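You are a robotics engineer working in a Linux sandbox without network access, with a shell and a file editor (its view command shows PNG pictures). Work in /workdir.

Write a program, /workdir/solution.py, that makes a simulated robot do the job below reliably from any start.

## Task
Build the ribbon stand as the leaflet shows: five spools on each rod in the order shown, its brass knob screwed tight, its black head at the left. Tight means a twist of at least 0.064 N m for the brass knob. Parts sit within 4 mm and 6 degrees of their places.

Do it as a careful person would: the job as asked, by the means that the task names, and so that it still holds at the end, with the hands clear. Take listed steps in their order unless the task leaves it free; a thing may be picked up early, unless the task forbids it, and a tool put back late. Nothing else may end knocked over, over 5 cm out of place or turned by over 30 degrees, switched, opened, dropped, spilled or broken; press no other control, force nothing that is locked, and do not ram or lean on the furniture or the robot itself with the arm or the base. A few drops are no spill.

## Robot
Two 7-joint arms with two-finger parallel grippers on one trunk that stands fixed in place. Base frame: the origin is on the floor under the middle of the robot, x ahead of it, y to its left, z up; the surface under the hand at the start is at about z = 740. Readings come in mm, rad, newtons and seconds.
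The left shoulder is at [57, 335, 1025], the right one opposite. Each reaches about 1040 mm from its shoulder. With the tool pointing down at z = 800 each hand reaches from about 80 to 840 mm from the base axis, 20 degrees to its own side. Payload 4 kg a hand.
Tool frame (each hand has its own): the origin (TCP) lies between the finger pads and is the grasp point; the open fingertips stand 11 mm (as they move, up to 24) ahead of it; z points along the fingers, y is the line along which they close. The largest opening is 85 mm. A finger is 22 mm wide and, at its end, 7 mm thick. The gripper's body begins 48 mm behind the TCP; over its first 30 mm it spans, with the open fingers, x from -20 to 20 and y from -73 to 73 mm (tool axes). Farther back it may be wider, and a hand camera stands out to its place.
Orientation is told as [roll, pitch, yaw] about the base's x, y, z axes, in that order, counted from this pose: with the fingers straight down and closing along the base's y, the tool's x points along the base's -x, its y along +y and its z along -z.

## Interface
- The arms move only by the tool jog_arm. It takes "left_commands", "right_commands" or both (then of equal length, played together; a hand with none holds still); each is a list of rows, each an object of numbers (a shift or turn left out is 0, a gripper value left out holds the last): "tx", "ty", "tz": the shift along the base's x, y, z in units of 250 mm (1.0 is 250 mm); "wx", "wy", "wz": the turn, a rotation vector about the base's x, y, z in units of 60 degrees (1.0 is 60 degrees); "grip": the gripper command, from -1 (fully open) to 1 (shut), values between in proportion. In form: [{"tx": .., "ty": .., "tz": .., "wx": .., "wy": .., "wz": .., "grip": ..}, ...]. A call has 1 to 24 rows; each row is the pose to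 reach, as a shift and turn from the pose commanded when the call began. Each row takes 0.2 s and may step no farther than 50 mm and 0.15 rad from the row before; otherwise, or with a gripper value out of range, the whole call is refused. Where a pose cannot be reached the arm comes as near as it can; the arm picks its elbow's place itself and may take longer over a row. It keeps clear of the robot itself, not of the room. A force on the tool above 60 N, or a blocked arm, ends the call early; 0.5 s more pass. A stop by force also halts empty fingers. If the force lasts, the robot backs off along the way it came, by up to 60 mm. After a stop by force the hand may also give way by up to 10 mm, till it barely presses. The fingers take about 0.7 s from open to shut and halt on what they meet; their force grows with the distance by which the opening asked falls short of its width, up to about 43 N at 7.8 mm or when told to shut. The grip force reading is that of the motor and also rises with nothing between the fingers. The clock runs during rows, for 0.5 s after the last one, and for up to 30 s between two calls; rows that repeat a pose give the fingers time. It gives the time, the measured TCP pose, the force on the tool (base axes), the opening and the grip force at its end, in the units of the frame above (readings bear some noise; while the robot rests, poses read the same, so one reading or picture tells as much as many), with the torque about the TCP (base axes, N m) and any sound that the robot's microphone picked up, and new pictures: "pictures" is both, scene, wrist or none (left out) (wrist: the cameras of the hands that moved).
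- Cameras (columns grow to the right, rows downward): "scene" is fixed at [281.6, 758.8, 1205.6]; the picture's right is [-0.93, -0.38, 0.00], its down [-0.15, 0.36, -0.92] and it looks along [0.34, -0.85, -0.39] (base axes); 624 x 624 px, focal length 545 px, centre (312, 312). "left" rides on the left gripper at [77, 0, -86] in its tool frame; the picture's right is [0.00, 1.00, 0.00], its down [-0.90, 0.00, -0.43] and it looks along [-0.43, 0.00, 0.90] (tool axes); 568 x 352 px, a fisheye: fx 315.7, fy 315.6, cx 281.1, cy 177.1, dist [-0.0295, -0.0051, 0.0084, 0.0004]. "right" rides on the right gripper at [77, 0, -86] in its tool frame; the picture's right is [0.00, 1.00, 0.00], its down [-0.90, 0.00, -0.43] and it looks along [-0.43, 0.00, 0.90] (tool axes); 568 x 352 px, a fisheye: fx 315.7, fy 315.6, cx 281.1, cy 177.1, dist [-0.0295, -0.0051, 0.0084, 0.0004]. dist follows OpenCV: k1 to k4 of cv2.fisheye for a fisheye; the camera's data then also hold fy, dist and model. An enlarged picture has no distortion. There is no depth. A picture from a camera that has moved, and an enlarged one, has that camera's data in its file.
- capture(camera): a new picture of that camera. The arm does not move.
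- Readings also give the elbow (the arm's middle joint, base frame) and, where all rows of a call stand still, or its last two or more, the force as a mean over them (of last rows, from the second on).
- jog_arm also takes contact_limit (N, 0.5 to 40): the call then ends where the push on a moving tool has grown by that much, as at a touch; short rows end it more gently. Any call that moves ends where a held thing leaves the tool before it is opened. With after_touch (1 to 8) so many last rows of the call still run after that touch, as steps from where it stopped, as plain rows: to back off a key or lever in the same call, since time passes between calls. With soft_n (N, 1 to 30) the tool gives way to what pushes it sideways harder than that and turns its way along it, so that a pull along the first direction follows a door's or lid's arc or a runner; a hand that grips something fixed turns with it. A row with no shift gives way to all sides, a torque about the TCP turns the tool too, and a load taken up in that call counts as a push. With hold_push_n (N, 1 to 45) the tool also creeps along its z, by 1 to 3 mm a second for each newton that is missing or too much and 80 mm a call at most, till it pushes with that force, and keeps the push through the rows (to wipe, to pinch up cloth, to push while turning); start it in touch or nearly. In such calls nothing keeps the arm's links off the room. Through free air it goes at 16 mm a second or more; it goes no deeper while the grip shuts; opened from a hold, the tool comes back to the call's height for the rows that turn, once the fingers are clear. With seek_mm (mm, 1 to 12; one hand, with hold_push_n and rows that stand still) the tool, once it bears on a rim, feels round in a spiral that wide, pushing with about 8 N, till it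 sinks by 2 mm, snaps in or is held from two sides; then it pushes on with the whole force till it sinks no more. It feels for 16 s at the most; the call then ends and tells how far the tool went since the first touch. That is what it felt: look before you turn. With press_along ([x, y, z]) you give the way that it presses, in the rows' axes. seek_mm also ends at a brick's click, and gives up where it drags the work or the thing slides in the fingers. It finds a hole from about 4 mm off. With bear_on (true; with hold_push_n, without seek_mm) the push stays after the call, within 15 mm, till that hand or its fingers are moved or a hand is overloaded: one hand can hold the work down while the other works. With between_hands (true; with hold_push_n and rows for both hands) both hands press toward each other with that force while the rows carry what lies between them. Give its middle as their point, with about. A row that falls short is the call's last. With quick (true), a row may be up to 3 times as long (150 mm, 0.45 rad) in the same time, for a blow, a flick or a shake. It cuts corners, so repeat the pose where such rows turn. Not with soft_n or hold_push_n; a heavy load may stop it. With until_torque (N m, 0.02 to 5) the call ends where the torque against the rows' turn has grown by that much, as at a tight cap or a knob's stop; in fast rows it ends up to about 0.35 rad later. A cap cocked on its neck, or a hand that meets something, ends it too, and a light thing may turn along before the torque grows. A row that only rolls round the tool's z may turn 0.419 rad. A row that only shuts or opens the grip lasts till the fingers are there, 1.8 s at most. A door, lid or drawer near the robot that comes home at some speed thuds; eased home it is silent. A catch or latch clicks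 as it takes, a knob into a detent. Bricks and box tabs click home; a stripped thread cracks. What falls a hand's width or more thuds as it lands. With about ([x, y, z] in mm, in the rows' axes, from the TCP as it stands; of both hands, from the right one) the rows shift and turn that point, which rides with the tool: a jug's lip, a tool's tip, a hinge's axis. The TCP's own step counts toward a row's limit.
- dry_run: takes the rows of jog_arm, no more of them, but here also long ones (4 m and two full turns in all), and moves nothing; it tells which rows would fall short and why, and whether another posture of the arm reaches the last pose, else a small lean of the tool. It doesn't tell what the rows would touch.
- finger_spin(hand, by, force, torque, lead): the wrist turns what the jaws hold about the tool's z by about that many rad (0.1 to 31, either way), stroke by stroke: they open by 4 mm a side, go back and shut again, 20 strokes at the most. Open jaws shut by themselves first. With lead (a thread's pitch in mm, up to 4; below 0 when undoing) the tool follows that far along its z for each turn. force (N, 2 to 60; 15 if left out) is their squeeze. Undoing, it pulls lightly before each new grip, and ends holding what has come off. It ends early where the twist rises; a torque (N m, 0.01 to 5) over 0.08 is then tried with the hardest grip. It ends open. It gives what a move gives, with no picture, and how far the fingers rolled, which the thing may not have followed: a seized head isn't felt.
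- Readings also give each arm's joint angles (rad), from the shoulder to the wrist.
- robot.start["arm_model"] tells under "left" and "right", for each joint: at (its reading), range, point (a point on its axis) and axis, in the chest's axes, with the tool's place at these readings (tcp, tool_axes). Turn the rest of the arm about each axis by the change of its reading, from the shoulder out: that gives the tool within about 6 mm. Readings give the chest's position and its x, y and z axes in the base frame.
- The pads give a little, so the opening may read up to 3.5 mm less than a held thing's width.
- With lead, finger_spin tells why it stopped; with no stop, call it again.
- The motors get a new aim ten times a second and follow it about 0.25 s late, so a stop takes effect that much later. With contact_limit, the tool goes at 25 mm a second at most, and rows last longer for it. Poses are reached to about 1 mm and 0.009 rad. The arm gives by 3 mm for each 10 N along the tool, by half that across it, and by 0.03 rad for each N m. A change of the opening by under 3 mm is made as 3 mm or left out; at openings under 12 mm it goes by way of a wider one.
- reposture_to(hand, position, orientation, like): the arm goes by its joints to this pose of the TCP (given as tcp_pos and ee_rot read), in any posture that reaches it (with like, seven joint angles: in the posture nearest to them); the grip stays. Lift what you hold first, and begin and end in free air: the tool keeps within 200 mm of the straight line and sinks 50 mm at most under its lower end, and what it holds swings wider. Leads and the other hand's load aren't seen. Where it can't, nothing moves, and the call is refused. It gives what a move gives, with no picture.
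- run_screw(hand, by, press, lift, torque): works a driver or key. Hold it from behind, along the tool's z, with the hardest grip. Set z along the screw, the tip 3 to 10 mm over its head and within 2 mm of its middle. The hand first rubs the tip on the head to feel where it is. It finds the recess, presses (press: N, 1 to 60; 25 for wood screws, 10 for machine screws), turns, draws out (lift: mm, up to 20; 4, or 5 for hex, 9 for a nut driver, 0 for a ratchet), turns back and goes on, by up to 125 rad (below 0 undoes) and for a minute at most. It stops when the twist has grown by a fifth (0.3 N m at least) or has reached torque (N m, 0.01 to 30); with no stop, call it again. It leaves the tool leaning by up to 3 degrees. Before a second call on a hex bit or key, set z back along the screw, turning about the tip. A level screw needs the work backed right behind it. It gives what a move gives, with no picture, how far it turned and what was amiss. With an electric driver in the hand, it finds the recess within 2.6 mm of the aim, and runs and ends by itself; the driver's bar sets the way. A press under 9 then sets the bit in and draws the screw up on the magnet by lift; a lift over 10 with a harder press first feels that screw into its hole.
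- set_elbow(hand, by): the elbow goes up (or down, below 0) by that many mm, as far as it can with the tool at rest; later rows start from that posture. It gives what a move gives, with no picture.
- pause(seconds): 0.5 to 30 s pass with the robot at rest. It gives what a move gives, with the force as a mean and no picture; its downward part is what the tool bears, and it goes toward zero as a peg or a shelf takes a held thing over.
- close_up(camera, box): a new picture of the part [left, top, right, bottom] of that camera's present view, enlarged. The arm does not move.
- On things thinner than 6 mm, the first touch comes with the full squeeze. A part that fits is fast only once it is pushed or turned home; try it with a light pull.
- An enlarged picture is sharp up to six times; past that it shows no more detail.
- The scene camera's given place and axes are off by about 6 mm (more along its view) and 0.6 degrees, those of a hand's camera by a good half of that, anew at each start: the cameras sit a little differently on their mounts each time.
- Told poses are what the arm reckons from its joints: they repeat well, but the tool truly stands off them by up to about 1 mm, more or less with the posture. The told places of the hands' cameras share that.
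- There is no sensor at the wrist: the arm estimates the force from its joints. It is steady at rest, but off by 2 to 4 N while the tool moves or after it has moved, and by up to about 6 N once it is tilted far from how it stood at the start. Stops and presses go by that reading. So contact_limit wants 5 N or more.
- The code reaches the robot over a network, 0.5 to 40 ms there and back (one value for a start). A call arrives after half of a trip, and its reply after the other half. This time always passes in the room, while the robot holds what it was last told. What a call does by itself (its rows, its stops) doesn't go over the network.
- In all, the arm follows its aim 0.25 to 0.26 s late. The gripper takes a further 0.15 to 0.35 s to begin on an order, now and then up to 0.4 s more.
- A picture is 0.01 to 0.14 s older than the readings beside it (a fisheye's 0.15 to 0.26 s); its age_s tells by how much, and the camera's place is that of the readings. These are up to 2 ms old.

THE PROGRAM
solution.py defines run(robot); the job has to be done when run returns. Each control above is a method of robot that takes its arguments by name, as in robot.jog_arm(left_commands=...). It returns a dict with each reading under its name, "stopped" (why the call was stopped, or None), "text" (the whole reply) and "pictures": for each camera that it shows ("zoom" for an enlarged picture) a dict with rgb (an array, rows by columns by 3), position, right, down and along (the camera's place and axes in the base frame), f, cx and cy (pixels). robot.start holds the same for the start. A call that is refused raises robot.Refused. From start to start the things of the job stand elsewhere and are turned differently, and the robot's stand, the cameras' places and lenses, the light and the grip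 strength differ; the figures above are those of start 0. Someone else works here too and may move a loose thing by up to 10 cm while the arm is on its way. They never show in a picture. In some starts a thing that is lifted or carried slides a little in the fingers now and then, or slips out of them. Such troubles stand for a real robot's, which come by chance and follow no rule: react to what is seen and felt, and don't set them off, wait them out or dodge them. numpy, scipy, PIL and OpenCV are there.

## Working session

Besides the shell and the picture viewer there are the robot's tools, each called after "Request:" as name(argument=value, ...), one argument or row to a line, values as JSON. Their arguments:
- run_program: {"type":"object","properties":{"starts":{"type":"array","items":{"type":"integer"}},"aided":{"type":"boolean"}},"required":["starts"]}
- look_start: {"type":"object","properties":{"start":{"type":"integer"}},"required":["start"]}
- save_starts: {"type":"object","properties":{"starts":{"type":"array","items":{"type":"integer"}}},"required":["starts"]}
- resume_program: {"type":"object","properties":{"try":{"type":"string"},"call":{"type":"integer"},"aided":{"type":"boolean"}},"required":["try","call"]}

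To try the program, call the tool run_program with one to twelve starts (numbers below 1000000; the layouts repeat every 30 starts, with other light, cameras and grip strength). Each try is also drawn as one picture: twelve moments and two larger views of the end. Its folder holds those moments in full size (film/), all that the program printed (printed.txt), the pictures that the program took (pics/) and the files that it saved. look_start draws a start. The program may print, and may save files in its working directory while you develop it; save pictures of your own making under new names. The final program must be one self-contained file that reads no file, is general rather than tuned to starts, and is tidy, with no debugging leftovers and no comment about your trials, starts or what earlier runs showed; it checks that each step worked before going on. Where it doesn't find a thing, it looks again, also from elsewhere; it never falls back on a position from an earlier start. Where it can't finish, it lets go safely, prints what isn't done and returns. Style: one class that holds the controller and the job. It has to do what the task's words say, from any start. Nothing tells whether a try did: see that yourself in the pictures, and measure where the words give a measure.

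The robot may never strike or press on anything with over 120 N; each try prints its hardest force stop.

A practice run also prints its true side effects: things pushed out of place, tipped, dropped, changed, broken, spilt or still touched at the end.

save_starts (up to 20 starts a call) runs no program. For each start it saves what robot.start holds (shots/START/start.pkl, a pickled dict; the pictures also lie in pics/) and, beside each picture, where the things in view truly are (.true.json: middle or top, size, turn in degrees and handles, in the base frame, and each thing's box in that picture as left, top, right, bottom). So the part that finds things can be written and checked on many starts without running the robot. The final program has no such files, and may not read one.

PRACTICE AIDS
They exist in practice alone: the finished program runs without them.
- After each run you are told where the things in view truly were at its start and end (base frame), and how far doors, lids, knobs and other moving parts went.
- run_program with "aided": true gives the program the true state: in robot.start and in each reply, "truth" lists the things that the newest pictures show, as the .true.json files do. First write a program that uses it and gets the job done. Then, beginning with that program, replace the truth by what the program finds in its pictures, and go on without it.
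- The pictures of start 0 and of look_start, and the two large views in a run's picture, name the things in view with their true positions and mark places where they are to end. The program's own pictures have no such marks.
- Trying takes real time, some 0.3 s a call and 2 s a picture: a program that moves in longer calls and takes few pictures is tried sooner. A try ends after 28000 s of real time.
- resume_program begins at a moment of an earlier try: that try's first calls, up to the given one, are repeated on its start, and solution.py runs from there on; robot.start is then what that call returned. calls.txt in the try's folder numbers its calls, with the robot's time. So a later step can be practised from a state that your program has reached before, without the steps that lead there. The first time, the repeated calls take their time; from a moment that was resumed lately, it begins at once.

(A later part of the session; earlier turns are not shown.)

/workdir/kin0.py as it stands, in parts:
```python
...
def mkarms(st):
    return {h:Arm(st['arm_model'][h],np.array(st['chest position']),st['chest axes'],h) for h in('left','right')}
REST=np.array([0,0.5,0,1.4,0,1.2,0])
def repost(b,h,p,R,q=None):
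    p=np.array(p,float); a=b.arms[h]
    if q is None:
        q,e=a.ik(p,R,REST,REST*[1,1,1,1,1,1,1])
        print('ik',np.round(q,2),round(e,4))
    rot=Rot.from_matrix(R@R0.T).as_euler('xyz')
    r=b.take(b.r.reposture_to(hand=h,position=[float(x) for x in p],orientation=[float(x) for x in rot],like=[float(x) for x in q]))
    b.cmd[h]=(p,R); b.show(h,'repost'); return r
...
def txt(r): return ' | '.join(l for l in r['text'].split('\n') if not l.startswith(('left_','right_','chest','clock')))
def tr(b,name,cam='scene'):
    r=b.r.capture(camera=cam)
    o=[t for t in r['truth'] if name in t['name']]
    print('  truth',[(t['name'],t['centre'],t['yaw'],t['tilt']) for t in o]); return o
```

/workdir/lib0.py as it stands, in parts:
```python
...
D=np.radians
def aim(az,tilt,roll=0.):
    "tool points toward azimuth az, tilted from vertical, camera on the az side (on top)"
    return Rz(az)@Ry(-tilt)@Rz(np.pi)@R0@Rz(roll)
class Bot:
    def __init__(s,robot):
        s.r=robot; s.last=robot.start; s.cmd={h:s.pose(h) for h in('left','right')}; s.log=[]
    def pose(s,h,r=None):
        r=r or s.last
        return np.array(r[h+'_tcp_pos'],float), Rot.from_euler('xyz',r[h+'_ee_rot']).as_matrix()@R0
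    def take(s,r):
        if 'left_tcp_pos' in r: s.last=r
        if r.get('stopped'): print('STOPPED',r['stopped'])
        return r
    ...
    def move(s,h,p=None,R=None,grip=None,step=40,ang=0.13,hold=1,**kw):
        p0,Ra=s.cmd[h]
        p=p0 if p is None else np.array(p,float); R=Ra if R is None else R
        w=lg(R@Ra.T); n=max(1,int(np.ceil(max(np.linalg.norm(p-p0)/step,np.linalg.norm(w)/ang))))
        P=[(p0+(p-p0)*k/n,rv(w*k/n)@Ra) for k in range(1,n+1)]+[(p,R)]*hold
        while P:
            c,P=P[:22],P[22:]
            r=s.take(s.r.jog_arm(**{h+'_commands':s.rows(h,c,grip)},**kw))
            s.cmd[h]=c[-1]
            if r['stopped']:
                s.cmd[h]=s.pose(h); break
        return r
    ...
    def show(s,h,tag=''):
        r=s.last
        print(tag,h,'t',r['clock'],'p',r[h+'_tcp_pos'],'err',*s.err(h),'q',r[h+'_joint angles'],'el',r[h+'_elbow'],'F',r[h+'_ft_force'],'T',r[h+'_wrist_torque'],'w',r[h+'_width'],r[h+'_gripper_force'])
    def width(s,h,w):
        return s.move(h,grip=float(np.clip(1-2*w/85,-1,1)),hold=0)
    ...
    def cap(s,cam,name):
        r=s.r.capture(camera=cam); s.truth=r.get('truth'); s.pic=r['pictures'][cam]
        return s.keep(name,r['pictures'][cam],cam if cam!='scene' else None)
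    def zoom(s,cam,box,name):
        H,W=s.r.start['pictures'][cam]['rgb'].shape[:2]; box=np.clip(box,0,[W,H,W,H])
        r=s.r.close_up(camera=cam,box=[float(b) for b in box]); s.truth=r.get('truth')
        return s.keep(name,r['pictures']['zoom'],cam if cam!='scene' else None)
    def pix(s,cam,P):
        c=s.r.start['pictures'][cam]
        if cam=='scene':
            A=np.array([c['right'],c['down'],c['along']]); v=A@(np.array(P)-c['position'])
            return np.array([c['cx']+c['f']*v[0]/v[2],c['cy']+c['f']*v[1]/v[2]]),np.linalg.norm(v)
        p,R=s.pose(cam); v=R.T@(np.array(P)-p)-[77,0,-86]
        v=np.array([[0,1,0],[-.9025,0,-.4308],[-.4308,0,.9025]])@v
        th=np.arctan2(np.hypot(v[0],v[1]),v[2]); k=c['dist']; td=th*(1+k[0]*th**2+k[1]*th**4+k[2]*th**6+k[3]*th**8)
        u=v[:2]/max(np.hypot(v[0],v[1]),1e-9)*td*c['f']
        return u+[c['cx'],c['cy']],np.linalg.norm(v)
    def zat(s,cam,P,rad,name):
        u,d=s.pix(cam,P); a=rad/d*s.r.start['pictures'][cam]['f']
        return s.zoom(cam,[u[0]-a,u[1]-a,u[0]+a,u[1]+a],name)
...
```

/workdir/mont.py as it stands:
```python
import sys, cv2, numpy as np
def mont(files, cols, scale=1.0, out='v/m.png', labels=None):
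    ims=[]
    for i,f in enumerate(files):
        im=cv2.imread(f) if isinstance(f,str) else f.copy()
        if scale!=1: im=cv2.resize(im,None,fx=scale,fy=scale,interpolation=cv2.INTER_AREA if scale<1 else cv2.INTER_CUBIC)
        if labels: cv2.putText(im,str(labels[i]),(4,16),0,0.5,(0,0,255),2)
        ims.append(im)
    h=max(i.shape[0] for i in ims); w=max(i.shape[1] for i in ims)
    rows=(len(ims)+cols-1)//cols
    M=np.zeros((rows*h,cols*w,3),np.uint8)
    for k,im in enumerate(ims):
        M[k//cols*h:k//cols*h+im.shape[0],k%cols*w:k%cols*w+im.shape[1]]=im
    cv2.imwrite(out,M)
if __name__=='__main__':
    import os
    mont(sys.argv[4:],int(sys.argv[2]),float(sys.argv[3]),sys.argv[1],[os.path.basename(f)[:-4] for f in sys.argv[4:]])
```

Request:
run_program(
  starts=[7],
  aided=true,
)

```text
start 7: the program ran to its end; ended at 28 s after 27 calls; force stops 0; side effects: rack side is still touched; picture: runs/007_start7/film.png
truly, at the start (base frame, mm): stand base middle [487.0, 22.0, 749.0], turned -93.0 degrees; side panel middle [702.0, 174.0, 815.0], turned -63.0 degrees; side panel middle [730.0, 121.0, 815.0], turned -63.0 degrees; spool rod middle [500.0, 209.0, 816.0], turned 153.0 degrees; red ribbon spool middle [730.0, -230.0, 751.0], turned 111.0 degrees; orange ribbon spool middle [710.0, -120.0, 751.0], turned 127.0 degrees; yellow ribbon spool middle [494.0, -285.0, 751.0], turned -98.0 degrees; green ribbon spool middle [571.0, -149.0, 751.0], turned 148.0 degrees; teal ribbon spool middle [403.0, -270.0, 751.0], turned 64.0 degrees; spool rod middle [433.0, 291.0, 816.0], turned 112.0 degrees; black ribbon spool middle [598.0, -303.0, 751.0], turned -67.0 degrees; blue ribbon spool middle [468.0, -136.0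, 751.0], turned -16.0 degrees; purple ribbon spool middle [725.0, 325.0, 751.0], turned -148.0 degrees; pink ribbon spool middle [498.0, -370.0, 751.0], turned -146.0 degrees; white ribbon spool middle [749.0, -327.0, 751.0], turned 168.0 degrees; brass knob middle [411.0, 441.0, 754.0], turned -58.0 degrees
truly, at the end (base frame, mm): stand base middle [487.0, 22.0, 749.0], turned -93.0 degrees; side panel middle [483.0, -45.0, 811.0], turned -93.0 degrees; side panel middle [730.0, 121.0, 815.0], turned -63.0 degrees; spool rod middle [500.0, 209.0, 816.0], turned 153.0 degrees; red ribbon spool middle [730.0, -230.0, 751.0], turned 111.0 degrees; orange ribbon spool middle [710.0, -120.0, 751.0], turned 127.0 degrees; yellow ribbon spool middle [494.0, -285.0, 751.0], turned -98.0 degrees; green ribbon spool middle [571.0, -149.0, 751.0], turned 148.0 degrees; teal ribbon spool middle [403.0, -270.0, 751.0], turned 64.0 degrees; spool rod middle [433.0, 291.0, 816.0], turned 112.0 degrees; black ribbon spool middle [598.0, -303.0, 751.0], turned -67.0 degrees; blue ribbon spool middle [468.0, -136.0, 751.0], turned -16.0 degrees; purple ribbon spool middle [725.0, 325.0, 751.0], turned -148.0 degrees; pink ribbon spool middle [498.0, -370.0, 751.0], turned -146.0 degrees; white ribbon spool middle [749.0, -327.0, 751.0], turned 168.0 degrees; brass knob middle [411.0, 441.0, 754.0], turned -58.0 degrees
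0.04, 1.208, -0.75] el [344.0, 220.0, 1314.9] F [-0.8, 0.2, 2.4] T [-0.21, 0.05, 0.07] w 85.2 0.2
 left t 13.6 p [715.4, 180.7, 962.7] err [ 0.  -0.1 -0.3] [ 0.    -0.     0.003] q [0.386, 0.806, 0.192, 0.944, 0.04, 1.206, -0.75] el [343.9, 220.9, 1315.2] F [-0.7, 0.0, 2.4] T [-0.15, 0.08, 0.04] w 29.5 0.1
 left t 15.4 p [715.3, 180.7, 852.9] err [-0.1 -0.1 -0.1] [ 0.    -0.     0.003] q [0.394, 0.899, 0.192, 1.121, 0.038, 0.941, -0.784] el [366.9, 208.0, 1286.0] F [-1.4, -0.5, 2.1] T [-0.01, -0.06, 0.05] w 29.5 0.1
settle left t 16.3 p [715.3, 180.8, 853.0] err [-0.1 -0.   0. ] [ 0.    -0.    -0.006] q [0.393, 0.897, 0.188, 1.124, 0.04, 0.937, -0.775] el [367.0, 209.0, 1286.0] F [-1.6, -0.6, 2.1] T [-0.01, -0.04, 0.01] w 29.5 0.0
gripped left t 17.4 p [715.3, 180.9, 853.1] err [-0.1  0.1  0.1] [ 0.    -0.    -0.006] q [0.393, 0.897, 0.188, 1.124, 0.04, 0.937, -0.775] el [367.0, 209.0, 1286.0] F [-1.7, -0.8, 2.2] T [0.05, -0.05, 0.03] w 9.2 24.7
lifted left t 18.7 p [715.1, 181.0, 913.2] err [-0.3  0.2  0.2] [ 0.    -0.    -0.006] q [0.389, 0.838, 0.19, 1.044, 0.04, 1.075, -0.757] el [352.0, 216.0, 1306.1] F [-1.3, -0.3, 0.0] T [-0.06, -0.1, -0.02] w 9.2 24.8
hover left t 23.8 p [498.0, -45.6, 871.8] err [-0.5  0.1 -0.2] [-0.004  0.004 -0.006] q [0.84, 0.667, 0.072, 1.531, 0.182, 0.759, -0.85] el [237.9, 139.0, 1355.1] F [-0.2, -0.1, -0.6] T [-0.15, 0.05, 0.12] w 8.8 24.1
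settle left t 24.7 p [499.3, -46.1, 872.5] err [ 0.8 -0.4  0.5] [ 0.002 -0.003  0.002] q [0.852, 0.668, 0.082, 1.525, 0.187, 0.763, -0.866] el [236.0, 137.0, 1355.0] F [-0.7, 0.6, -0.7] T [-0.34, -0.01, 0.04] w 8.8 25.1
settle left t 25.6 p [497.6, -45.5, 871.5] err [-0.9  0.2 -0.5] [ 0.002 -0.003  0.002] q [0.853, 0.667, 0.082, 1.532, 0.188, 0.757, -0.869] el [234.9, 137.1, 1354.9] F [-0.4, 0.1, -0.2] T [-0.23, 0.09, 0.1] w 8.8 24.4
  truth [('side panel', [483.0, -45.0, 834.0], -93.0, 0), ('side panel', [730.0, 121.0, 815.0], -63.0, 0)]
  truth [('stand base', [487.0, 22.0, 749.0], -93.0, 0)]
down left t 28.1 p [498.1, -45.4, 848.1] err [-0.4  0.3  0.1] [ 0.002 -0.003  0.002] q [0.857, 0.702, 0.089, 1.555, 0.192, 0.702, -0.88] el [241.9, 128.1, 1346.0] F [-0.7, 1.2, 0.9] T [-0.02, 0.13, 0.13] w 8.8 24.6
left joints allow a turn about the tool's z of: [4.538, -3.142] [-0.37293395  0.29321817 -1.9       ]
  truth [('side panel', [483.0, -45.0, 811.0], -93.0, 0), ('side panel', [730.0, 121.0, 815.0], -63.0, 0)]
  truth [('stand base', [487.0, 22.0, 749.0], -93.0, 0)]
real 50.6842520236969
```

```bash
cd /workdir; d=runs/007_start7; python3 mont.py v/m.png 4 0.85 $d/prez.png $d/grip.png $d/held.png $d/hov.png $d/hovz.png $d/sidez.png $d/tab.png $d/sidez2.png
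```

```text
(no output)
```

View /workdir/v/m.png

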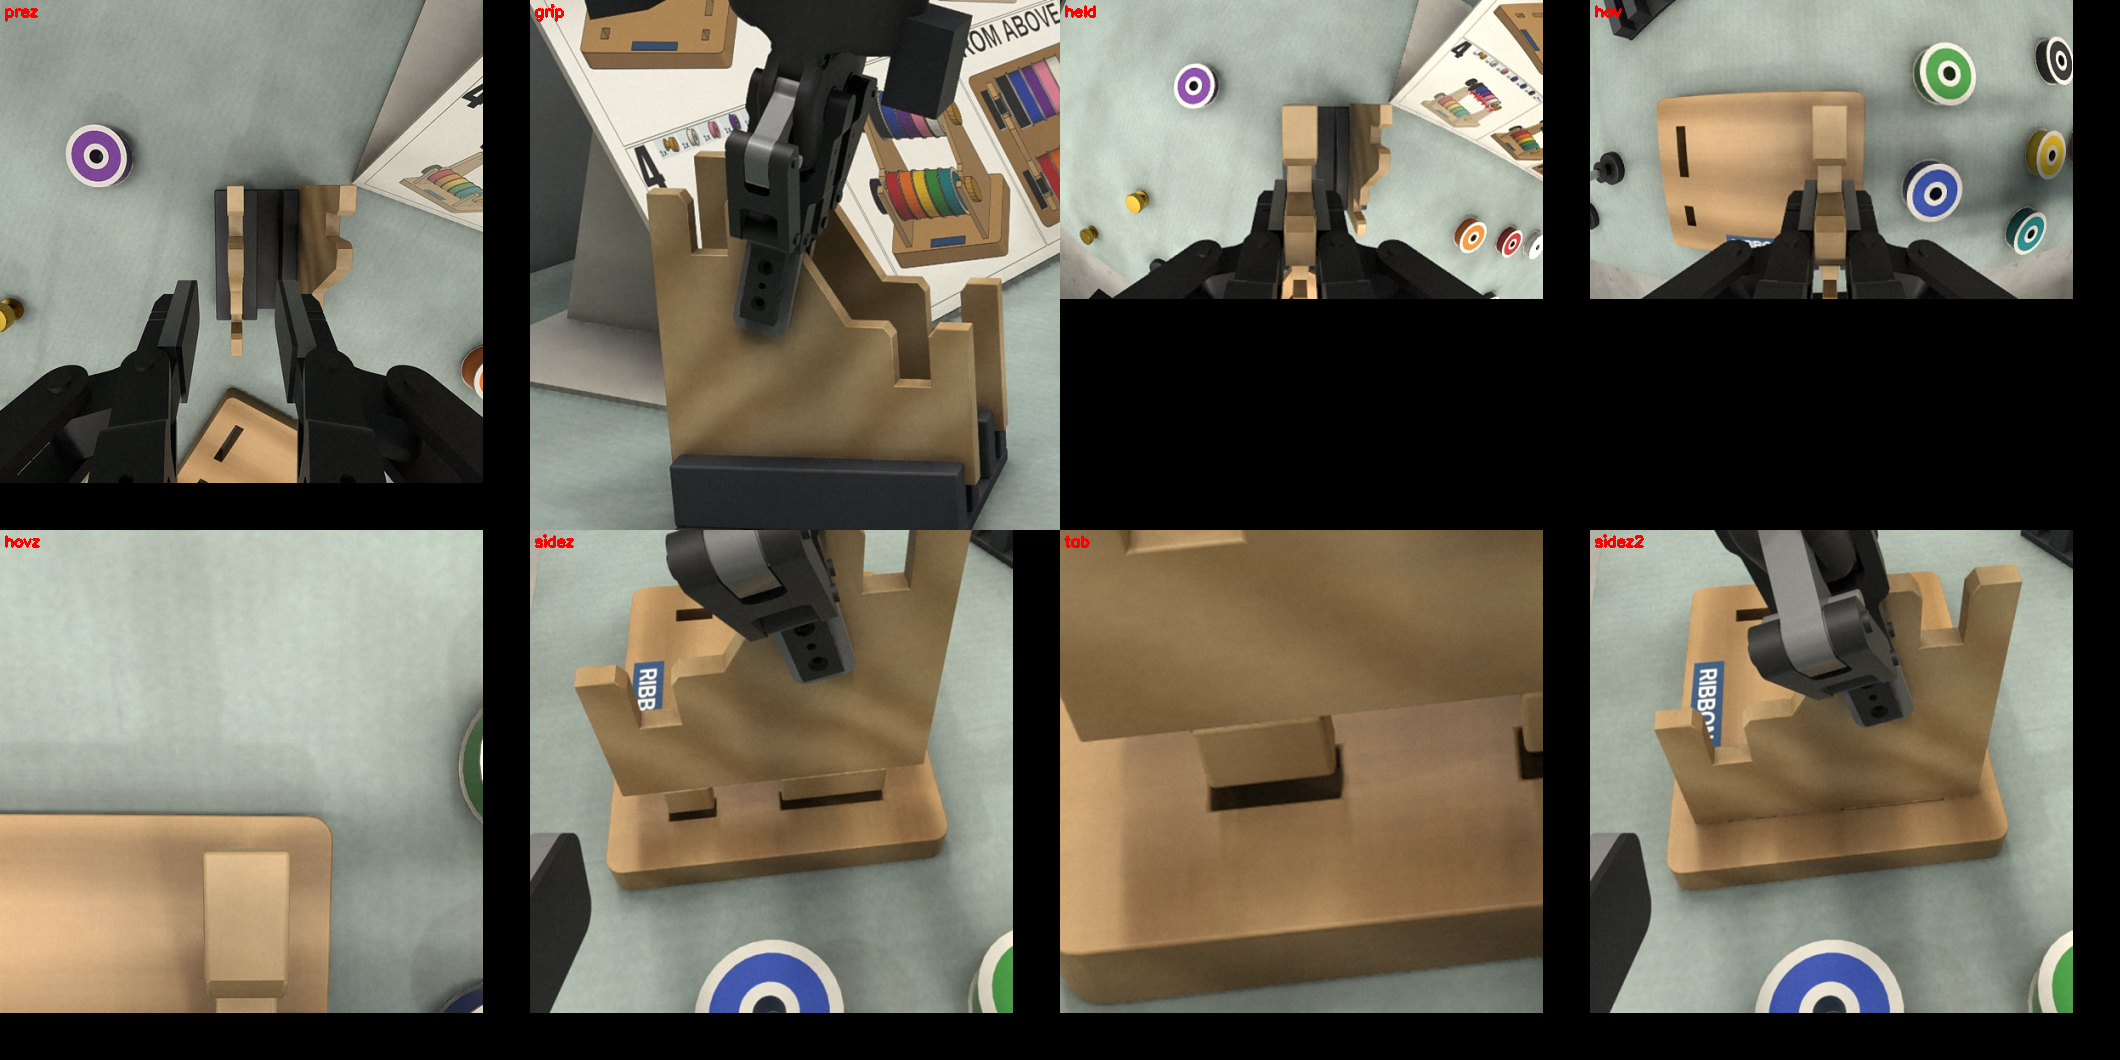

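```bash
cd /workdir
cat > e4.py <<'E'
def run(robot):
    b=Bot(robot); b.arms=mkarms(robot.start); t0=time.time()
    L,Rr='left','right'
    b.move(L,[400,500,1050])
    repost(b,Rr,[650,-200,950],aim(D(20),D(42)))
    rod=np.array([500,209,740.]); Rt=aim(D(45),D(42)); ut=np.array([np.cos(D(45)),np.sin(D(45)),0])
    for k,(c,xy) in enumerate([('red',(730,-230)),('orange',(710,-120)),('yellow',(494,-285)),('green',(571,-149)),('teal',(403,-270))]):
        az=D(25); R=aim(az,D(42)); u=np.array([np.cos(az),np.sin(az),0]); g=np.array([*xy,765.])-4*u
        b.move(Rr,g+[0,0,150],R,grip=1-2*70/85,step=48,hold=0)
        b.move(Rr,g+[0,0,50],R,step=48,hold=2)
        if k<1: b.cap(Rr,'pre')
        b.move(Rr,g,R,step=25); b.show(Rr,'at')
        b.width(Rr,0); b.show(Rr,'grip')
        b.move(Rr,g+[0,0,170],step=40,hold=0)
        t=rod-4*ut+[0,0,152+25+6]
        b.move(Rr,t+[0,0,10],Rt,step=48,hold=0); b.move(Rr,t,hold=2); b.show(Rr,'over')
        if k<2: b.zoom(Rr,[181,152,381,352],'over%d'%k); tr(b,c)
        r=b.move(Rr,rod-4*ut+[0,0,30+22*k+25+3],step=10); b.show(Rr,'down')
        if k<2: b.zat('scene',rod+[0,0,100],110,'down%d'%k)
        b.width(Rr,70)
        b.move(Rr,b.cmd[Rr][0]-50*ut+[0,0,40],step=30,hold=0); b.move(Rr,[*b.cmd[Rr][0][:2],940],step=48,hold=0)
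        print('real',time.time()-t0)
    b.move(Rr,[450,-200,1000],step=48)
    tr(b,'spool');b.zat('scene',rod+[0,0,80],90,'five')
    print('real',time.time()-t0)
E
cat lib0.py kin0.py e4.py > solution.py
```

```text
(no output)
```

Request:
run_program(
  starts=[7],
  aided=true,
)

```text
start 7: the program ran to its end; ended at 107 s after 67 calls; force stops 0; side effects: none; picture: runs/008_start7/film.png
truly, at the start (base frame, mm): stand base middle [487.0, 22.0, 749.0], turned -93.0 degrees; side panel middle [702.0, 174.0, 815.0], turned -63.0 degrees; side panel middle [730.0, 121.0, 815.0], turned -63.0 degrees; spool rod middle [500.0, 209.0, 816.0], turned 153.0 degrees; red ribbon spool middle [730.0, -230.0, 751.0], turned 111.0 degrees; orange ribbon spool middle [710.0, -120.0, 751.0], turned 127.0 degrees; yellow ribbon spool middle [494.0, -285.0, 751.0], turned -98.0 degrees; green ribbon spool middle [571.0, -149.0, 751.0], turned 148.0 degrees; teal ribbon spool middle [403.0, -270.0, 751.0], turned 64.0 degrees; spool rod middle [433.0, 291.0, 816.0], turned 112.0 degrees; black ribbon spool middle [598.0, -303.0, 751.0], turned -67.0 degrees; blue ribbon spool middle [468.0, -136.0, 751.0], turned -16.0 degrees; purple ribbon spool middle [725.0, 325.0, 751.0], turned -148.0 degrees; pink ribbon spool middle [498.0, -370.0, 751.0], turned -146.0 degrees; white ribbon spool middle [749.0, -327.0, 751.0], turned 168.0 degrees; brass knob middle [411.0, 441.0, 754.0], turned -58.0 degrees
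truly, at the end (base frame, mm): stand base middle [487.0, 22.0, 749.0], turned -93.0 degrees; side panel middle [702.0, 174.0, 815.0], turned -63.0 degrees; side panel middle [730.0, 121.0, 815.0], turned -63.0 degrees; spool rod middle [500.0, 209.0, 816.0], turned 153.0 degrees; red ribbon spool middle [500.0, 209.0, 779.0], turned 131.0 degrees; orange ribbon spool middle [500.0, 209.0, 801.0], turned 149.0 degrees; yellow ribbon spool middle [499.0, 209.0, 823.0], turned -78.0 degrees; green ribbon spool middle [499.0, 209.0, 845.0], turned 169.0 degrees; teal ribbon spool middle [403.0, -270.0, 751.0], turned 64.0 degrees; spool rod middle [433.0, 291.0, 816.0], turned 112.0 degrees; black ribbon spool middle [598.0, -303.0, 751.0], turned -67.0 degrees; blue ribbon spool middle [468.0, -136.0, 751.0], turned -16.0 degrees; purple ribbon spool middle [725.0, 325.0, 751.0], turned -148.0 degrees; pink ribbon spool middle [498.0, -370.0, 751.0], turned -146.0 degrees; white ribbon spool middle [749.0, -327.0, 751.0], turned 168.0 degrees; brass knob middle [411.0, 441.0, 754.0], turned -58.0 degrees
2, -151.2, 764.7] err [-0.2 -0.5 -0.3] [ 0.001  0.003 -0.002] q [0.346, 0.829, 0.098, 2.241, 0.258, -0.675, -0.138] el [354.0, -230.0, 1307.8] F [1.3, 0.8, 1.4] T [-0.16, -0.02, -0.22] w 70.8 0.0
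grip right t 70.9 p [567.2, -151.1, 764.5] err [-0.2 -0.4 -0.5] [ 0.001  0.004 -0.002] q [0.346, 0.829, 0.098, 2.241, 0.258, -0.674, -0.138] el [354.0, -230.0, 1307.8] F [0.5, -0.2, 0.9] T [0.05, -0.1, -0.26] w 54.0 25.1
over right t 77.3 p [497.0, 205.4, 923.2] err [-0.2 -0.8  0.2] [ 0.002 -0.     0.004] q [1.009, 0.639, 0.131, 1.665, 0.173, 0.113, -0.311] el [198.1, -120.1, 1361.9] F [1.1, -0.6, 1.1] T [0.09, -0.06, -0.09] w 54.0 25.3
down right t 79.2 p [497.3, 205.7, 864.2] err [ 0.1 -0.5  0.2] [ 0.002 -0.     0.004] q [1.033, 0.742, 0.169, 1.709, 0.159, -0.031, -0.325] el [210.9, -88.0, 1334.0] F [0.8, 0.0, 0.2] T [0.09, 0.03, 0.03] w 54.0 24.9
real 120.92819333076477
at right t 91.4 p [420.5, -147.8, 910.1] err [ 21.1 123.9 145.1] [-0.003  0.014  0.098] q [-0.588, 0.763, -1.508, 2.536, 2.016, 0.862, -1.838] el [292.0, -497.9, 1333.0] F [0.0, -0.5, 0.7] T [0.06, -0.13, -0.06] w 70.8 0.0
grip right t 93.1 p [420.9, -148.0, 910.3] err [ 21.5 123.7 145.3] [-0.005  0.021  0.099] q [-0.595, 0.757, -1.508, 2.527, 2.0, 0.848, -1.82] el [288.9, -499.0, 1335.0] F [0.9, -1.0, 0.5] T [0.02, -0.08, -0.08] w 0.0 18.7
over right t 98.6 p [518.9, 329.5, 1068.6] err [ 21.7 123.3 145.6] [-0.014  0.01   0.096] q [0.616, 0.993, -1.213, 0.883, 1.311, 1.089, -0.625] el [351.0, -136.0, 1259.0] F [1.9, -0.7, 0.0] T [-0.07, -0.11, 0.08] w 0.0 19.0
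down right t 100.3 p [518.4, 329.6, 1031.0] err [ 21.2 123.4 145. ] [-0.015  0.012  0.097] q [0.593, 1.014, -1.173, 0.974, 1.337, 1.014, -0.698] el [359.0, -140.0, 1251.9] F [0.2, -0.2, 1.2] T [-0.05, -0.05, -0.17] w 0.0 18.5
real 146.38171672821045
  truth [('spool rod', [500.0, 209.0, 816.0], 153.0, 0), ('red ribbon spool', [500.0, 209.0, 779.0], 131.0, 0), ('orange ribbon spool', [500.0, 209.0, 801.0], 149.0, 0), ('yellow ribbon spool', [499.0, 209.0, 823.0], -78.0, 0), ('green ribbon spool', [499.0, 209.0, 845.0], 169.0, 0), ('teal ribbon spool', [403.0, -270.0, 751.0], 64.0, 0), ('spool rod', [433.0, 291.0, 816.0], 112.0, 0), ('black ribbon spool', [598.0, -303.0, 751.0], -67.0, 0), ('blue ribbon spool', [468.0, -136.0, 751.0], -16.0, 0), ('purple ribbon spool', [725.0, 325.0, 751.0], -148.0, 0), ('pink ribbon spool', [498.0, -370.0, 751.0], -146.0, 0), ('white ribbon spool', [749.0, -327.0, 751.0], 168.0, 0)]
real 150.60048580169678
```

```bash
cd /workdir; d=runs/008_start7; head -c 2600 $d/printed.txt | cut -c1-250; cat $d/calls.txt | tr '\n' ';' | cut -c1-2500; python3 mont.py v/m.png 3 0.85 $d/pre.png $d/over0.png $d/over1.png $d/down0.png $d/down1.png $d/five.png
```

```text
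ik [-0.08  0.47 -0.31  1.92  0.08  0.06  0.12] 0.001
repost right t 8.9 p [650.0, -200.5, 950.1] err [ 0.  -0.5  0.1] [ 0.002  0.004 -0.   ] q [-0.086, 0.468, -0.312, 1.913, -0.019, 0.061, 0.223] el [246.9, -352.0, 1401.0] F [0.8, -0.6, 0.4] T [0.13, 0.01, -0.19] w 85.2 0.2
at right t 12.9 p [726.5, -231.9, 764.4] err [ 0.1 -0.2 -0.6] [ 0.001  0.001 -0.001] q [-0.222, 0.983, -0.38, 1.735, 0.215, -0.197, 0.321] el [399.0, -411.9, 1260.1] F [1.0, -0.4, 1.2] T [-0.06, 0.15, -0.16] w 70.0 0.1
grip right t 14.5 p [726.4, -231.9, 764.9] err [ 0.  -0.2 -0.1] [ 0.001  0.001 -0.   ] q [-0.222, 0.981, -0.38, 1.735, 0.213, -0.195, 0.321] el [399.0, -412.0, 1261.0] F [0.9, -0.2, 1.6] T [-0.08, 0.17, -0.15] w 53.5 24.2
over right t 19.8 p [497.4, 206.1, 923.2] err [ 0.2 -0.1  0.2] [-0.001  0.001  0.   ] q [1.035, 0.641, 0.169, 1.66, 0.009, 0.122, -0.161] el [194.0, -115.9, 1361.1] F [1.0, -0.5, 1.8] T [-0.05, 0.0, -0.01] w 53.5 24.8
  truth [('red ribbon spool', [500.0, 209.0, 909.0], 131.0, 0)]
down right t 23.1 p [497.1, 205.8, 797.5] err [-0.1 -0.4 -0.5] [-0.002  0.     0.001] q [1.03, 0.873, 0.161, 1.724, -0.012, -0.169, -0.173] el [231.0, -55.9, 1294.9] F [1.1, -0.5, 1.2] T [-0.05, -0.08, 0.06] w 53.5 24.6
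real 37.30340576171875
at right t 32.8 p [706.9, -121.7, 765.2] err [ 0.5 -0.   0.2] [-0.004  0.001  0.003] q [0.155, 0.937, -0.154, 1.754, 0.127, -0.262, 0.105] el [394.8, -282.9, 1275.1] F [1.1, -0.4, 1.8] T [0.02, 0.26, -0.02] w 70.8 0.1
grip right t 34.6 p [706.8, -121.8, 765.1] err [ 0.4 -0.1  0.1] [-0.004  0.001  0.003] q [0.155, 0.937, -0.154, 1.754, 0.127, -0.262, 0.105] el [394.8, -282.9, 1275.1] F [1.2, -0.1, 1.7] T [-0.01, 0.28, -0.07] w 52.8 24.1
over right t 39.6 p [497.3, 205.8, 922.8] err [ 0.1 -0.4 -0.2] [-0.    -0.003 -0.001] q [1.038, 0.641, 0.171, 1.665, 0.044, 0.115, -0.195] el [193.0, -115.0, 1361.0] F [0.1, 0.4, 1.1] T [-0.24, -0.05, -0.06] w 52.0 24.1
  truth [('orange ribbon spool', [499.0, 208.0, 908.0], 149.0, 2)]
down right t 42.6 p [497.4, 206.1, 820.0] err [ 0.2 -0.1  0. ] [-0.    -0.003 -0.001] q [1.042, 0.829, 0.178, 1.724, 0.023, -0.129, -0.209] el [222.0, -63.9, 1308.1] F [0.5, 0.3, 0.8] T [-0.02, -0.09, -0.13] w 52.0 24.0
real 67.20058083534241
at right t 51.4 p [490.0, -286.5, 764.3] err [-0.4  0.2 -0.7] [-0.001  0.002  0.   ] q [-0.105, 0.855, 0.105, 2.517, 0.567, -0.965, 0.08] el [375.9, -369.1, 1300.0] F [0.3, 0.0, 1.2] T [-0.06, -0.13, 0.07] w 70.5 0.1
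grip right t 53.0 p [490.4, -287.2, 765.2] err [ 0.  -0.5  0.2] [-0.001  0.002  0.   ] q [-0.108, 0.852, 0.105, 2.515, 0.571, -0.96, 0.077] el [374.0, -370.1, 1301.9] F [0.
1 1.7 s jog_arm;2 8.9 s reposture_to;3 10.3 s jog_arm;4 11.8 s jog_arm;5 11.8 s capture;6 12.9 s jog_arm;7 14.5 s jog_arm;8 16.0 s jog_arm;9 18.7 s jog_arm;10 19.8 s jog_arm;11 19.8 s close_up;12 19.8 s capture;13 23.1 s jog_arm;14 23.1 s close_up;15 24.3 s jog_arm;16 25.4 s jog_arm;17 26.5 s jog_arm;18 29.3 s jog_arm;19 31.6 s jog_arm;20 32.8 s jog_arm;21 34.6 s jog_arm;22 36.1 s jog_arm;23 38.5 s jog_arm;24 39.6 s jog_arm;25 39.6 s close_up;26 39.7 s capture;27 42.6 s jog_arm;28 42.6 s close_up;29 43.9 s jog_arm;30 45.2 s jog_arm;31 46.1 s jog_arm;32 48.7 s jog_arm;33 50.3 s jog_arm;34 51.4 s jog_arm;35 53.0 s jog_arm;36 54.7 s jog_arm;37 57.6 s jog_arm;38 58.7 s jog_arm;39 61.3 s jog_arm;40 62.4 s jog_arm;41 63.5 s jog_arm;42 64.4 s jog_arm;43 66.5 s jog_arm;44 68.0 s jog_arm;45 69.1 s jog_arm;46 70.9 s jog_arm;47 73.2 s jog_arm;48 76.2 s jog_arm;49 77.3 s jog_arm;50 79.2 s jog_arm;51 80.3 s jog_arm;52 81.4 s jog_arm;53 82.9 s jog_arm;54 90.0 s jog_arm;55 90.7 s jog_arm;56 91.4 s jog_arm;57 93.1 s jog_arm;58 94.8 s jog_arm;59 97.5 s jog_arm;60 98.6 s jog_arm;61 100.3 s jog_arm;62 101.8 s jog_arm;63 103.0 s jog_arm;64 104.5 s jog_arm;65 106.8 s jog_arm;66 106.8 s capture;67 106.8 s close_up;
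```

View /workdir/v/m.png

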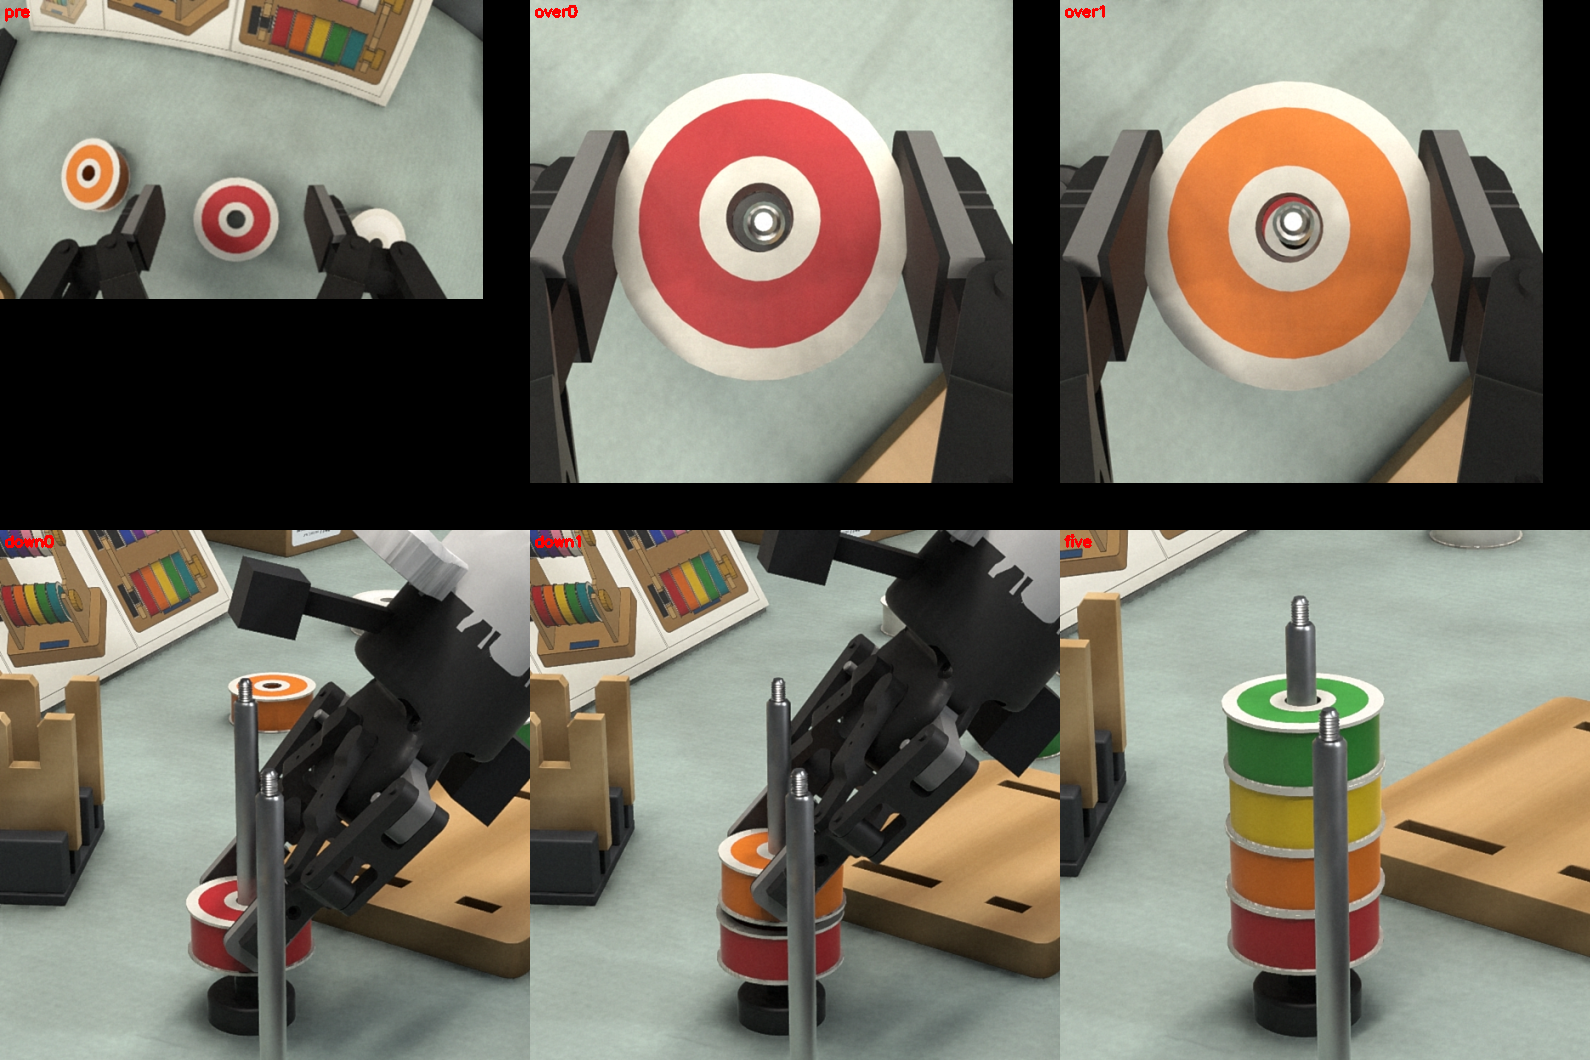

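```bash
cd /workdir
python3 - <<'E'
s=open('lib0.py').read()
s=s.replace("            if r['stopped']:\n","            if r['stopped'] or np.linalg.norm(s.pose(h)[0]-c[-1][0])>6:\n                print('SHORT',txt(r))\n")
s=s.replace("H,W=s.r.start['pictures'][cam]['rgb'].shape[:2];","H,W=(624,624) if cam=='scene' else (352,568);")
s=s.replace("c=s.r.start['pictures'][cam]","c=s.cam(cam)").replace("s.r.start['pictures'][cam]['f']","s.cam(cam)['f']")
s=s.replace("    def pix(","    def cam(s,cam):\n        if cam not in s.cams: s.cams[cam]=s.r.capture(camera=cam)['pictures'][cam]\n        return s.cams[cam]\n    def pix(")
s=s.replace("s.log=[]","s.cams=dict(robot.start.get('pictures') or {})")
open('lib0.py','w').write(s)
import pickle
st=pickle.load(open('shots/7/start.pkl','rb'))
open('kin0.py','a').write("\nST=%r\n"%{k:st[k] for k in('arm_model','chest position','chest axes')})
E
cat > e5.py <<'E'
def run(robot):
    print(list(robot.start))
    b=Bot(robot); b.arms=mkarms(ST); t0=time.time()
    L,Rr='left','right'
    rod=np.array([500,209,740.]); Rt=aim(D(45),D(42)); ut=np.array([np.cos(D(45)),np.sin(D(45)),0])
    for k,(c,xy) in [(4,('teal',(403,-270)))]:
        az=D(-50); R=aim(az,D(42)); u=np.array([np.cos(az),np.sin(az),0]); g=np.array([*xy,765.])-4*u
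        b.move(Rr,[520,-100,950],aim(D(10),D(42)),step=48,hold=0)
        b.move(Rr,g+[0,0,150],R,grip=1-2*70/85,step=48,hold=0)
        b.move(Rr,g,R,step=25); b.show(Rr,'at')
        b.width(Rr,0); b.show(Rr,'grip')
        b.move(Rr,g+[0,0,170],step=40,hold=0)
        t=rod-4*ut+[0,0,152+25+6]
        b.move(Rr,[520,-100,950],aim(D(10),D(42)),step=48,hold=0)
        b.move(Rr,t+[0,0,10],Rt,step=48,hold=0); b.move(Rr,t,hold=2); b.show(Rr,'over')
        r=b.move(Rr,rod-4*ut+[0,0,28+22*k+25+3],step=10); b.show(Rr,'down')
        b.width(Rr,70)
        b.move(Rr,b.cmd[Rr][0]-50*ut+[0,0,40],step=30,hold=0)
    b.move(Rr,[500,60,920],aim(D(70),D(65)),step=48); b.show(Rr)
    R=aim(D(0),0); g=np.array([411,441,740+32.])
    repost(b,L,g+[0,0,200],R)
    b.move(L,g+[0,0,50],grip=1-2*45/85,hold=2); b.zat(L,[411,441,760],40,'knobpre')
    b.move(L,g,step=25); b.show(L); b.width(L,0); b.show(L,'grip')
    b.move(L,g+[0,0,190],hold=0)
    b.move(L,rod+[0,0,32+152+20],hold=0); b.move(L,rod+[0,0,32+152+3],hold=2); b.show(L,'over')
    b.zat(Rr,rod+[0,0,160],35,'k0'); b.zat(L,rod+[0,0,160],35,'k0l')
    r=b.move(L,rod+[0,0,32+142],step=2,contact_limit=5); b.show(L,'down'); print(txt(r))
    b.zat(Rr,rod+[0,0,160],35,'k1'); tr(b,'knob'); tr(b,'rod')
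    r=b.take(robot.finger_spin(hand=L,by=6.28,lead=1.0,torque=0.08)); b.show(L,'spin'); print(txt(r))
    b.zat(Rr,rod+[0,0,160],35,'k2'); tr(b,'knob'); tr(b,'rod')
    print('real',time.time()-t0)
E
cat lib0.py kin0.py e5.py > solution.py
```

```text
(no output)
```

Request:
resume_program(
  try="008_start7",
  call=52,
  aided=true,
)

```text
start 7: the program ran to its end; ended at 148 s after 32 calls; force stops 0; side effects: rack rod is still touched; picture: runs/009_start7/film.png
truly, at the start (base frame, mm): stand base middle [487.0, 22.0, 749.0], turned -93.0 degrees; side panel middle [702.0, 174.0, 815.0], turned -63.0 degrees; side panel middle [730.0, 121.0, 815.0], turned -63.0 degrees; spool rod middle [500.0, 209.0, 816.0], turned 153.0 degrees; red ribbon spool middle [730.0, -230.0, 751.0], turned 111.0 degrees; orange ribbon spool middle [710.0, -120.0, 751.0], turned 127.0 degrees; yellow ribbon spool middle [494.0, -285.0, 751.0], turned -98.0 degrees; green ribbon spool middle [571.0, -149.0, 751.0], turned 148.0 degrees; teal ribbon spool middle [403.0, -270.0, 751.0], turned 64.0 degrees; spool rod middle [433.0, 291.0, 816.0], turned 112.0 degrees; black ribbon spool middle [598.0, -303.0, 751.0], turned -67.0 degrees; blue ribbon spool middle [468.0, -136.0, 751.0], turned -16.0 degrees; purple ribbon spool middle [725.0, 325.0, 751.0], turned -148.0 degrees; pink ribbon spool middle [498.0, -370.0, 751.0], turned -146.0 degrees; white ribbon spool middle [749.0, -327.0, 751.0], turned 168.0 degrees; brass knob middle [411.0, 441.0, 754.0], turned -58.0 degrees
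truly, at the end (base frame, mm): stand base middle [487.0, 22.0, 749.0], turned -93.0 degrees; side panel middle [702.0, 174.0, 815.0], turned -63.0 degrees; side panel middle [730.0, 121.0, 815.0], turned -63.0 degrees; spool rod middle [500.0, 209.0, 816.0], turned 153.0 degrees; red ribbon spool middle [500.0, 209.0, 779.0], turned 131.0 degrees; orange ribbon spool middle [499.0, 209.0, 801.0], turned 149.0 degrees; yellow ribbon spool middle [499.0, 209.0, 823.0], turned -78.0 degrees; green ribbon spool middle [499.0, 209.0, 845.0], turned 169.0 degrees; teal ribbon spool middle [499.0, 208.0, 867.0], turned 156.0 degrees; spool rod middle [433.0, 291.0, 816.0], turned 112.0 degrees; black ribbon spool middle [598.0, -303.0, 751.0], turned -67.0 degrees; blue ribbon spool middle [468.0, -136.0, 751.0], turned -16.0 degrees; purple ribbon spool middle [725.0, 325.0, 751.0], turned -148.0 degrees; pink ribbon spool middle [498.0, -370.0, 751.0], turned -146.0 degrees; white ribbon spool middle [749.0, -327.0, 751.0], turned 168.0 degrees; brass knob middle [377.0, 391.0, 754.0], turned -7.0 degrees
 -0.005] q [1.03, 0.707, 0.157, 1.691, 0.457, 0.024, -0.62] el [205.9, -98.2, 1344.0] F [0.1, -0.3, -0.2] T [0.02, -0.12, -0.35] w 53.2 23.9
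 right t 103.9 p [499.7, 60.9, 919.3] err [-0.3  0.9 -0.7] [-0.008  0.004 -0.003] q [0.34, 0.686, -0.023, 2.129, 1.019, -0.922, -0.298] el [313.0, -246.3, 1350.1] F [0.1, 0.6, 0.5] T [-0.3, -0.25, -0.2] w 70.5 0.1
ik [-0.24  0.22  0.08  1.86 -0.02  1.06  0.33] 0.0004
repost left t 112.8 p [410.8, 441.5, 972.0] err [-0.2  0.5  0. ] [-0.002  0.002  0.004] q [-0.239, 0.225, 0.091, 1.855, -0.024, 1.065, 0.337] el [149.9, 358.0, 1434.8] F [0.4, -0.1, 1.5] T [-0.12, 0.17, 0.13] w 85.2 0.0
 left t 115.6 p [411.2, 440.7, 772.1] err [ 0.2 -0.3  0.1] [ 0.     0.002 -0.   ] q [-0.271, 0.611, 0.052, 2.115, -0.073, 0.419, 0.38] el [290.9, 400.0, 1368.9] F [0.2, 0.1, 2.0] T [-0.15, 0.09, 0.03] w 45.2 0.0
grip left t 116.9 p [411.1, 440.7, 772.0] err [ 0.1 -0.3  0. ] [ 0.     0.002 -0.   ] q [-0.271, 0.611, 0.052, 2.115, -0.073, 0.417, 0.38] el [290.9, 400.0, 1368.9] F [0.2, 0.0, 2.0] T [-0.13, 0.09, 0.02] w 27.2 24.7
STOPPED stopped in row 4 (left hand): the held thing left the tool; the commanded pose is now the measured one
SHORT left joints allow a turn about the tool's z of: [4.014, -4.712] | stopped in row 4 (left hand): the held thing left the tool; the commanded pose is now the measured one
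over left t 122.7 p [500.2, 208.8, 927.4] err [ 0.2 -0.2  0.4] [-0.     0.001  0.   ] q [0.257, 0.463, -0.016, 1.658, 0.01, 1.019, -0.278] el [243.0, 288.1, 1401.1] F [-0.3, 0.5, 1.6] T [-0.15, 0.01, 0.05] w 0.0 20.3
down left t 124.8 p [500.4, 209.0, 915.2] err [0.4 0.  1.2] [0. 0. 0.] q [0.255, 0.478, -0.016, 1.677, 0.01, 0.983, -0.276] el [249.1, 286.0, 1398.0] F [-0.3, -0.1, 3.5] T [-0.03, 0.06, -0.01] w 0.0 15.0
left joints allow a turn about the tool's z of: [4.363, -3.84]
  truth [('brass knob', [377.0, 391.0, 754.0], -7.0, 180)]
  truth [('spool rod', [500.0, 209.0, 816.0], 153.0, 0), ('spool rod', [433.0, 291.0, 816.0], 112.0, 0)]
STOPPED the grip shut on nothing
spin left t 148.2 p [500.0, 208.2, 915.4] err [ 0.  -0.8  1.4] [ 0.009  0.003 -0.874] q [0.017, 0.513, -0.38, 1.667, 0.229, 1.004, 0.398] el [265.1, 332.1, 1391.9] F [-1.1, -0.7, 0.2] T [-0.08, 0.02, 0.11] w 0.0 20.2
fingers rolled: 4.014 | strokes: 2 | stopped: the grip shut on nothing
  truth [('brass knob', [377.0, 391.0, 754.0], -7.0, 180)]
  truth [('spool rod', [500.0, 209.0, 816.0], 153.0, 0), ('spool rod', [433.0, 291.0, 816.0], 112.0, 0)]
real 113.8809061050415
```

```bash
cd /workdir; d=runs/009_start7; cat $d/calls.txt | tail -22| tr '\n' ';' | cut -c1-2500; ls $d/film; python3 mont.py v/m.png 4 0.7 $d/knobpre.png $d/k0.png $d/k0l.png $d/film/0[7-9]*.png $d/film/1*.png
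```

```text
63 102.1 s jog_arm;64 103.9 s jog_arm;65 112.8 s reposture_to;66 114.5 s jog_arm;67 114.5 s capture;68 114.5 s close_up;69 115.6 s jog_arm;70 116.9 s jog_arm;71 118.2 s jog_arm;72 120.8 s jog_arm;73 122.7 s jog_arm;74 122.7 s capture;75 122.7 s close_up;76 122.7 s close_up;77 124.8 s jog_arm;78 124.8 s close_up;79 124.8 s capture;80 124.9 s capture;81 148.2 s finger_spin;82 148.2 s close_up;83 148.2 s capture;84 148.2 s capture;
00_0s.png
01_14s.png
02_32s.png
03_44s.png
04_58s.png
05_69s.png
06_88s.png
07_98s.png
08_113s.png
09_125s.png
10_148s.png
11_148s.png
```

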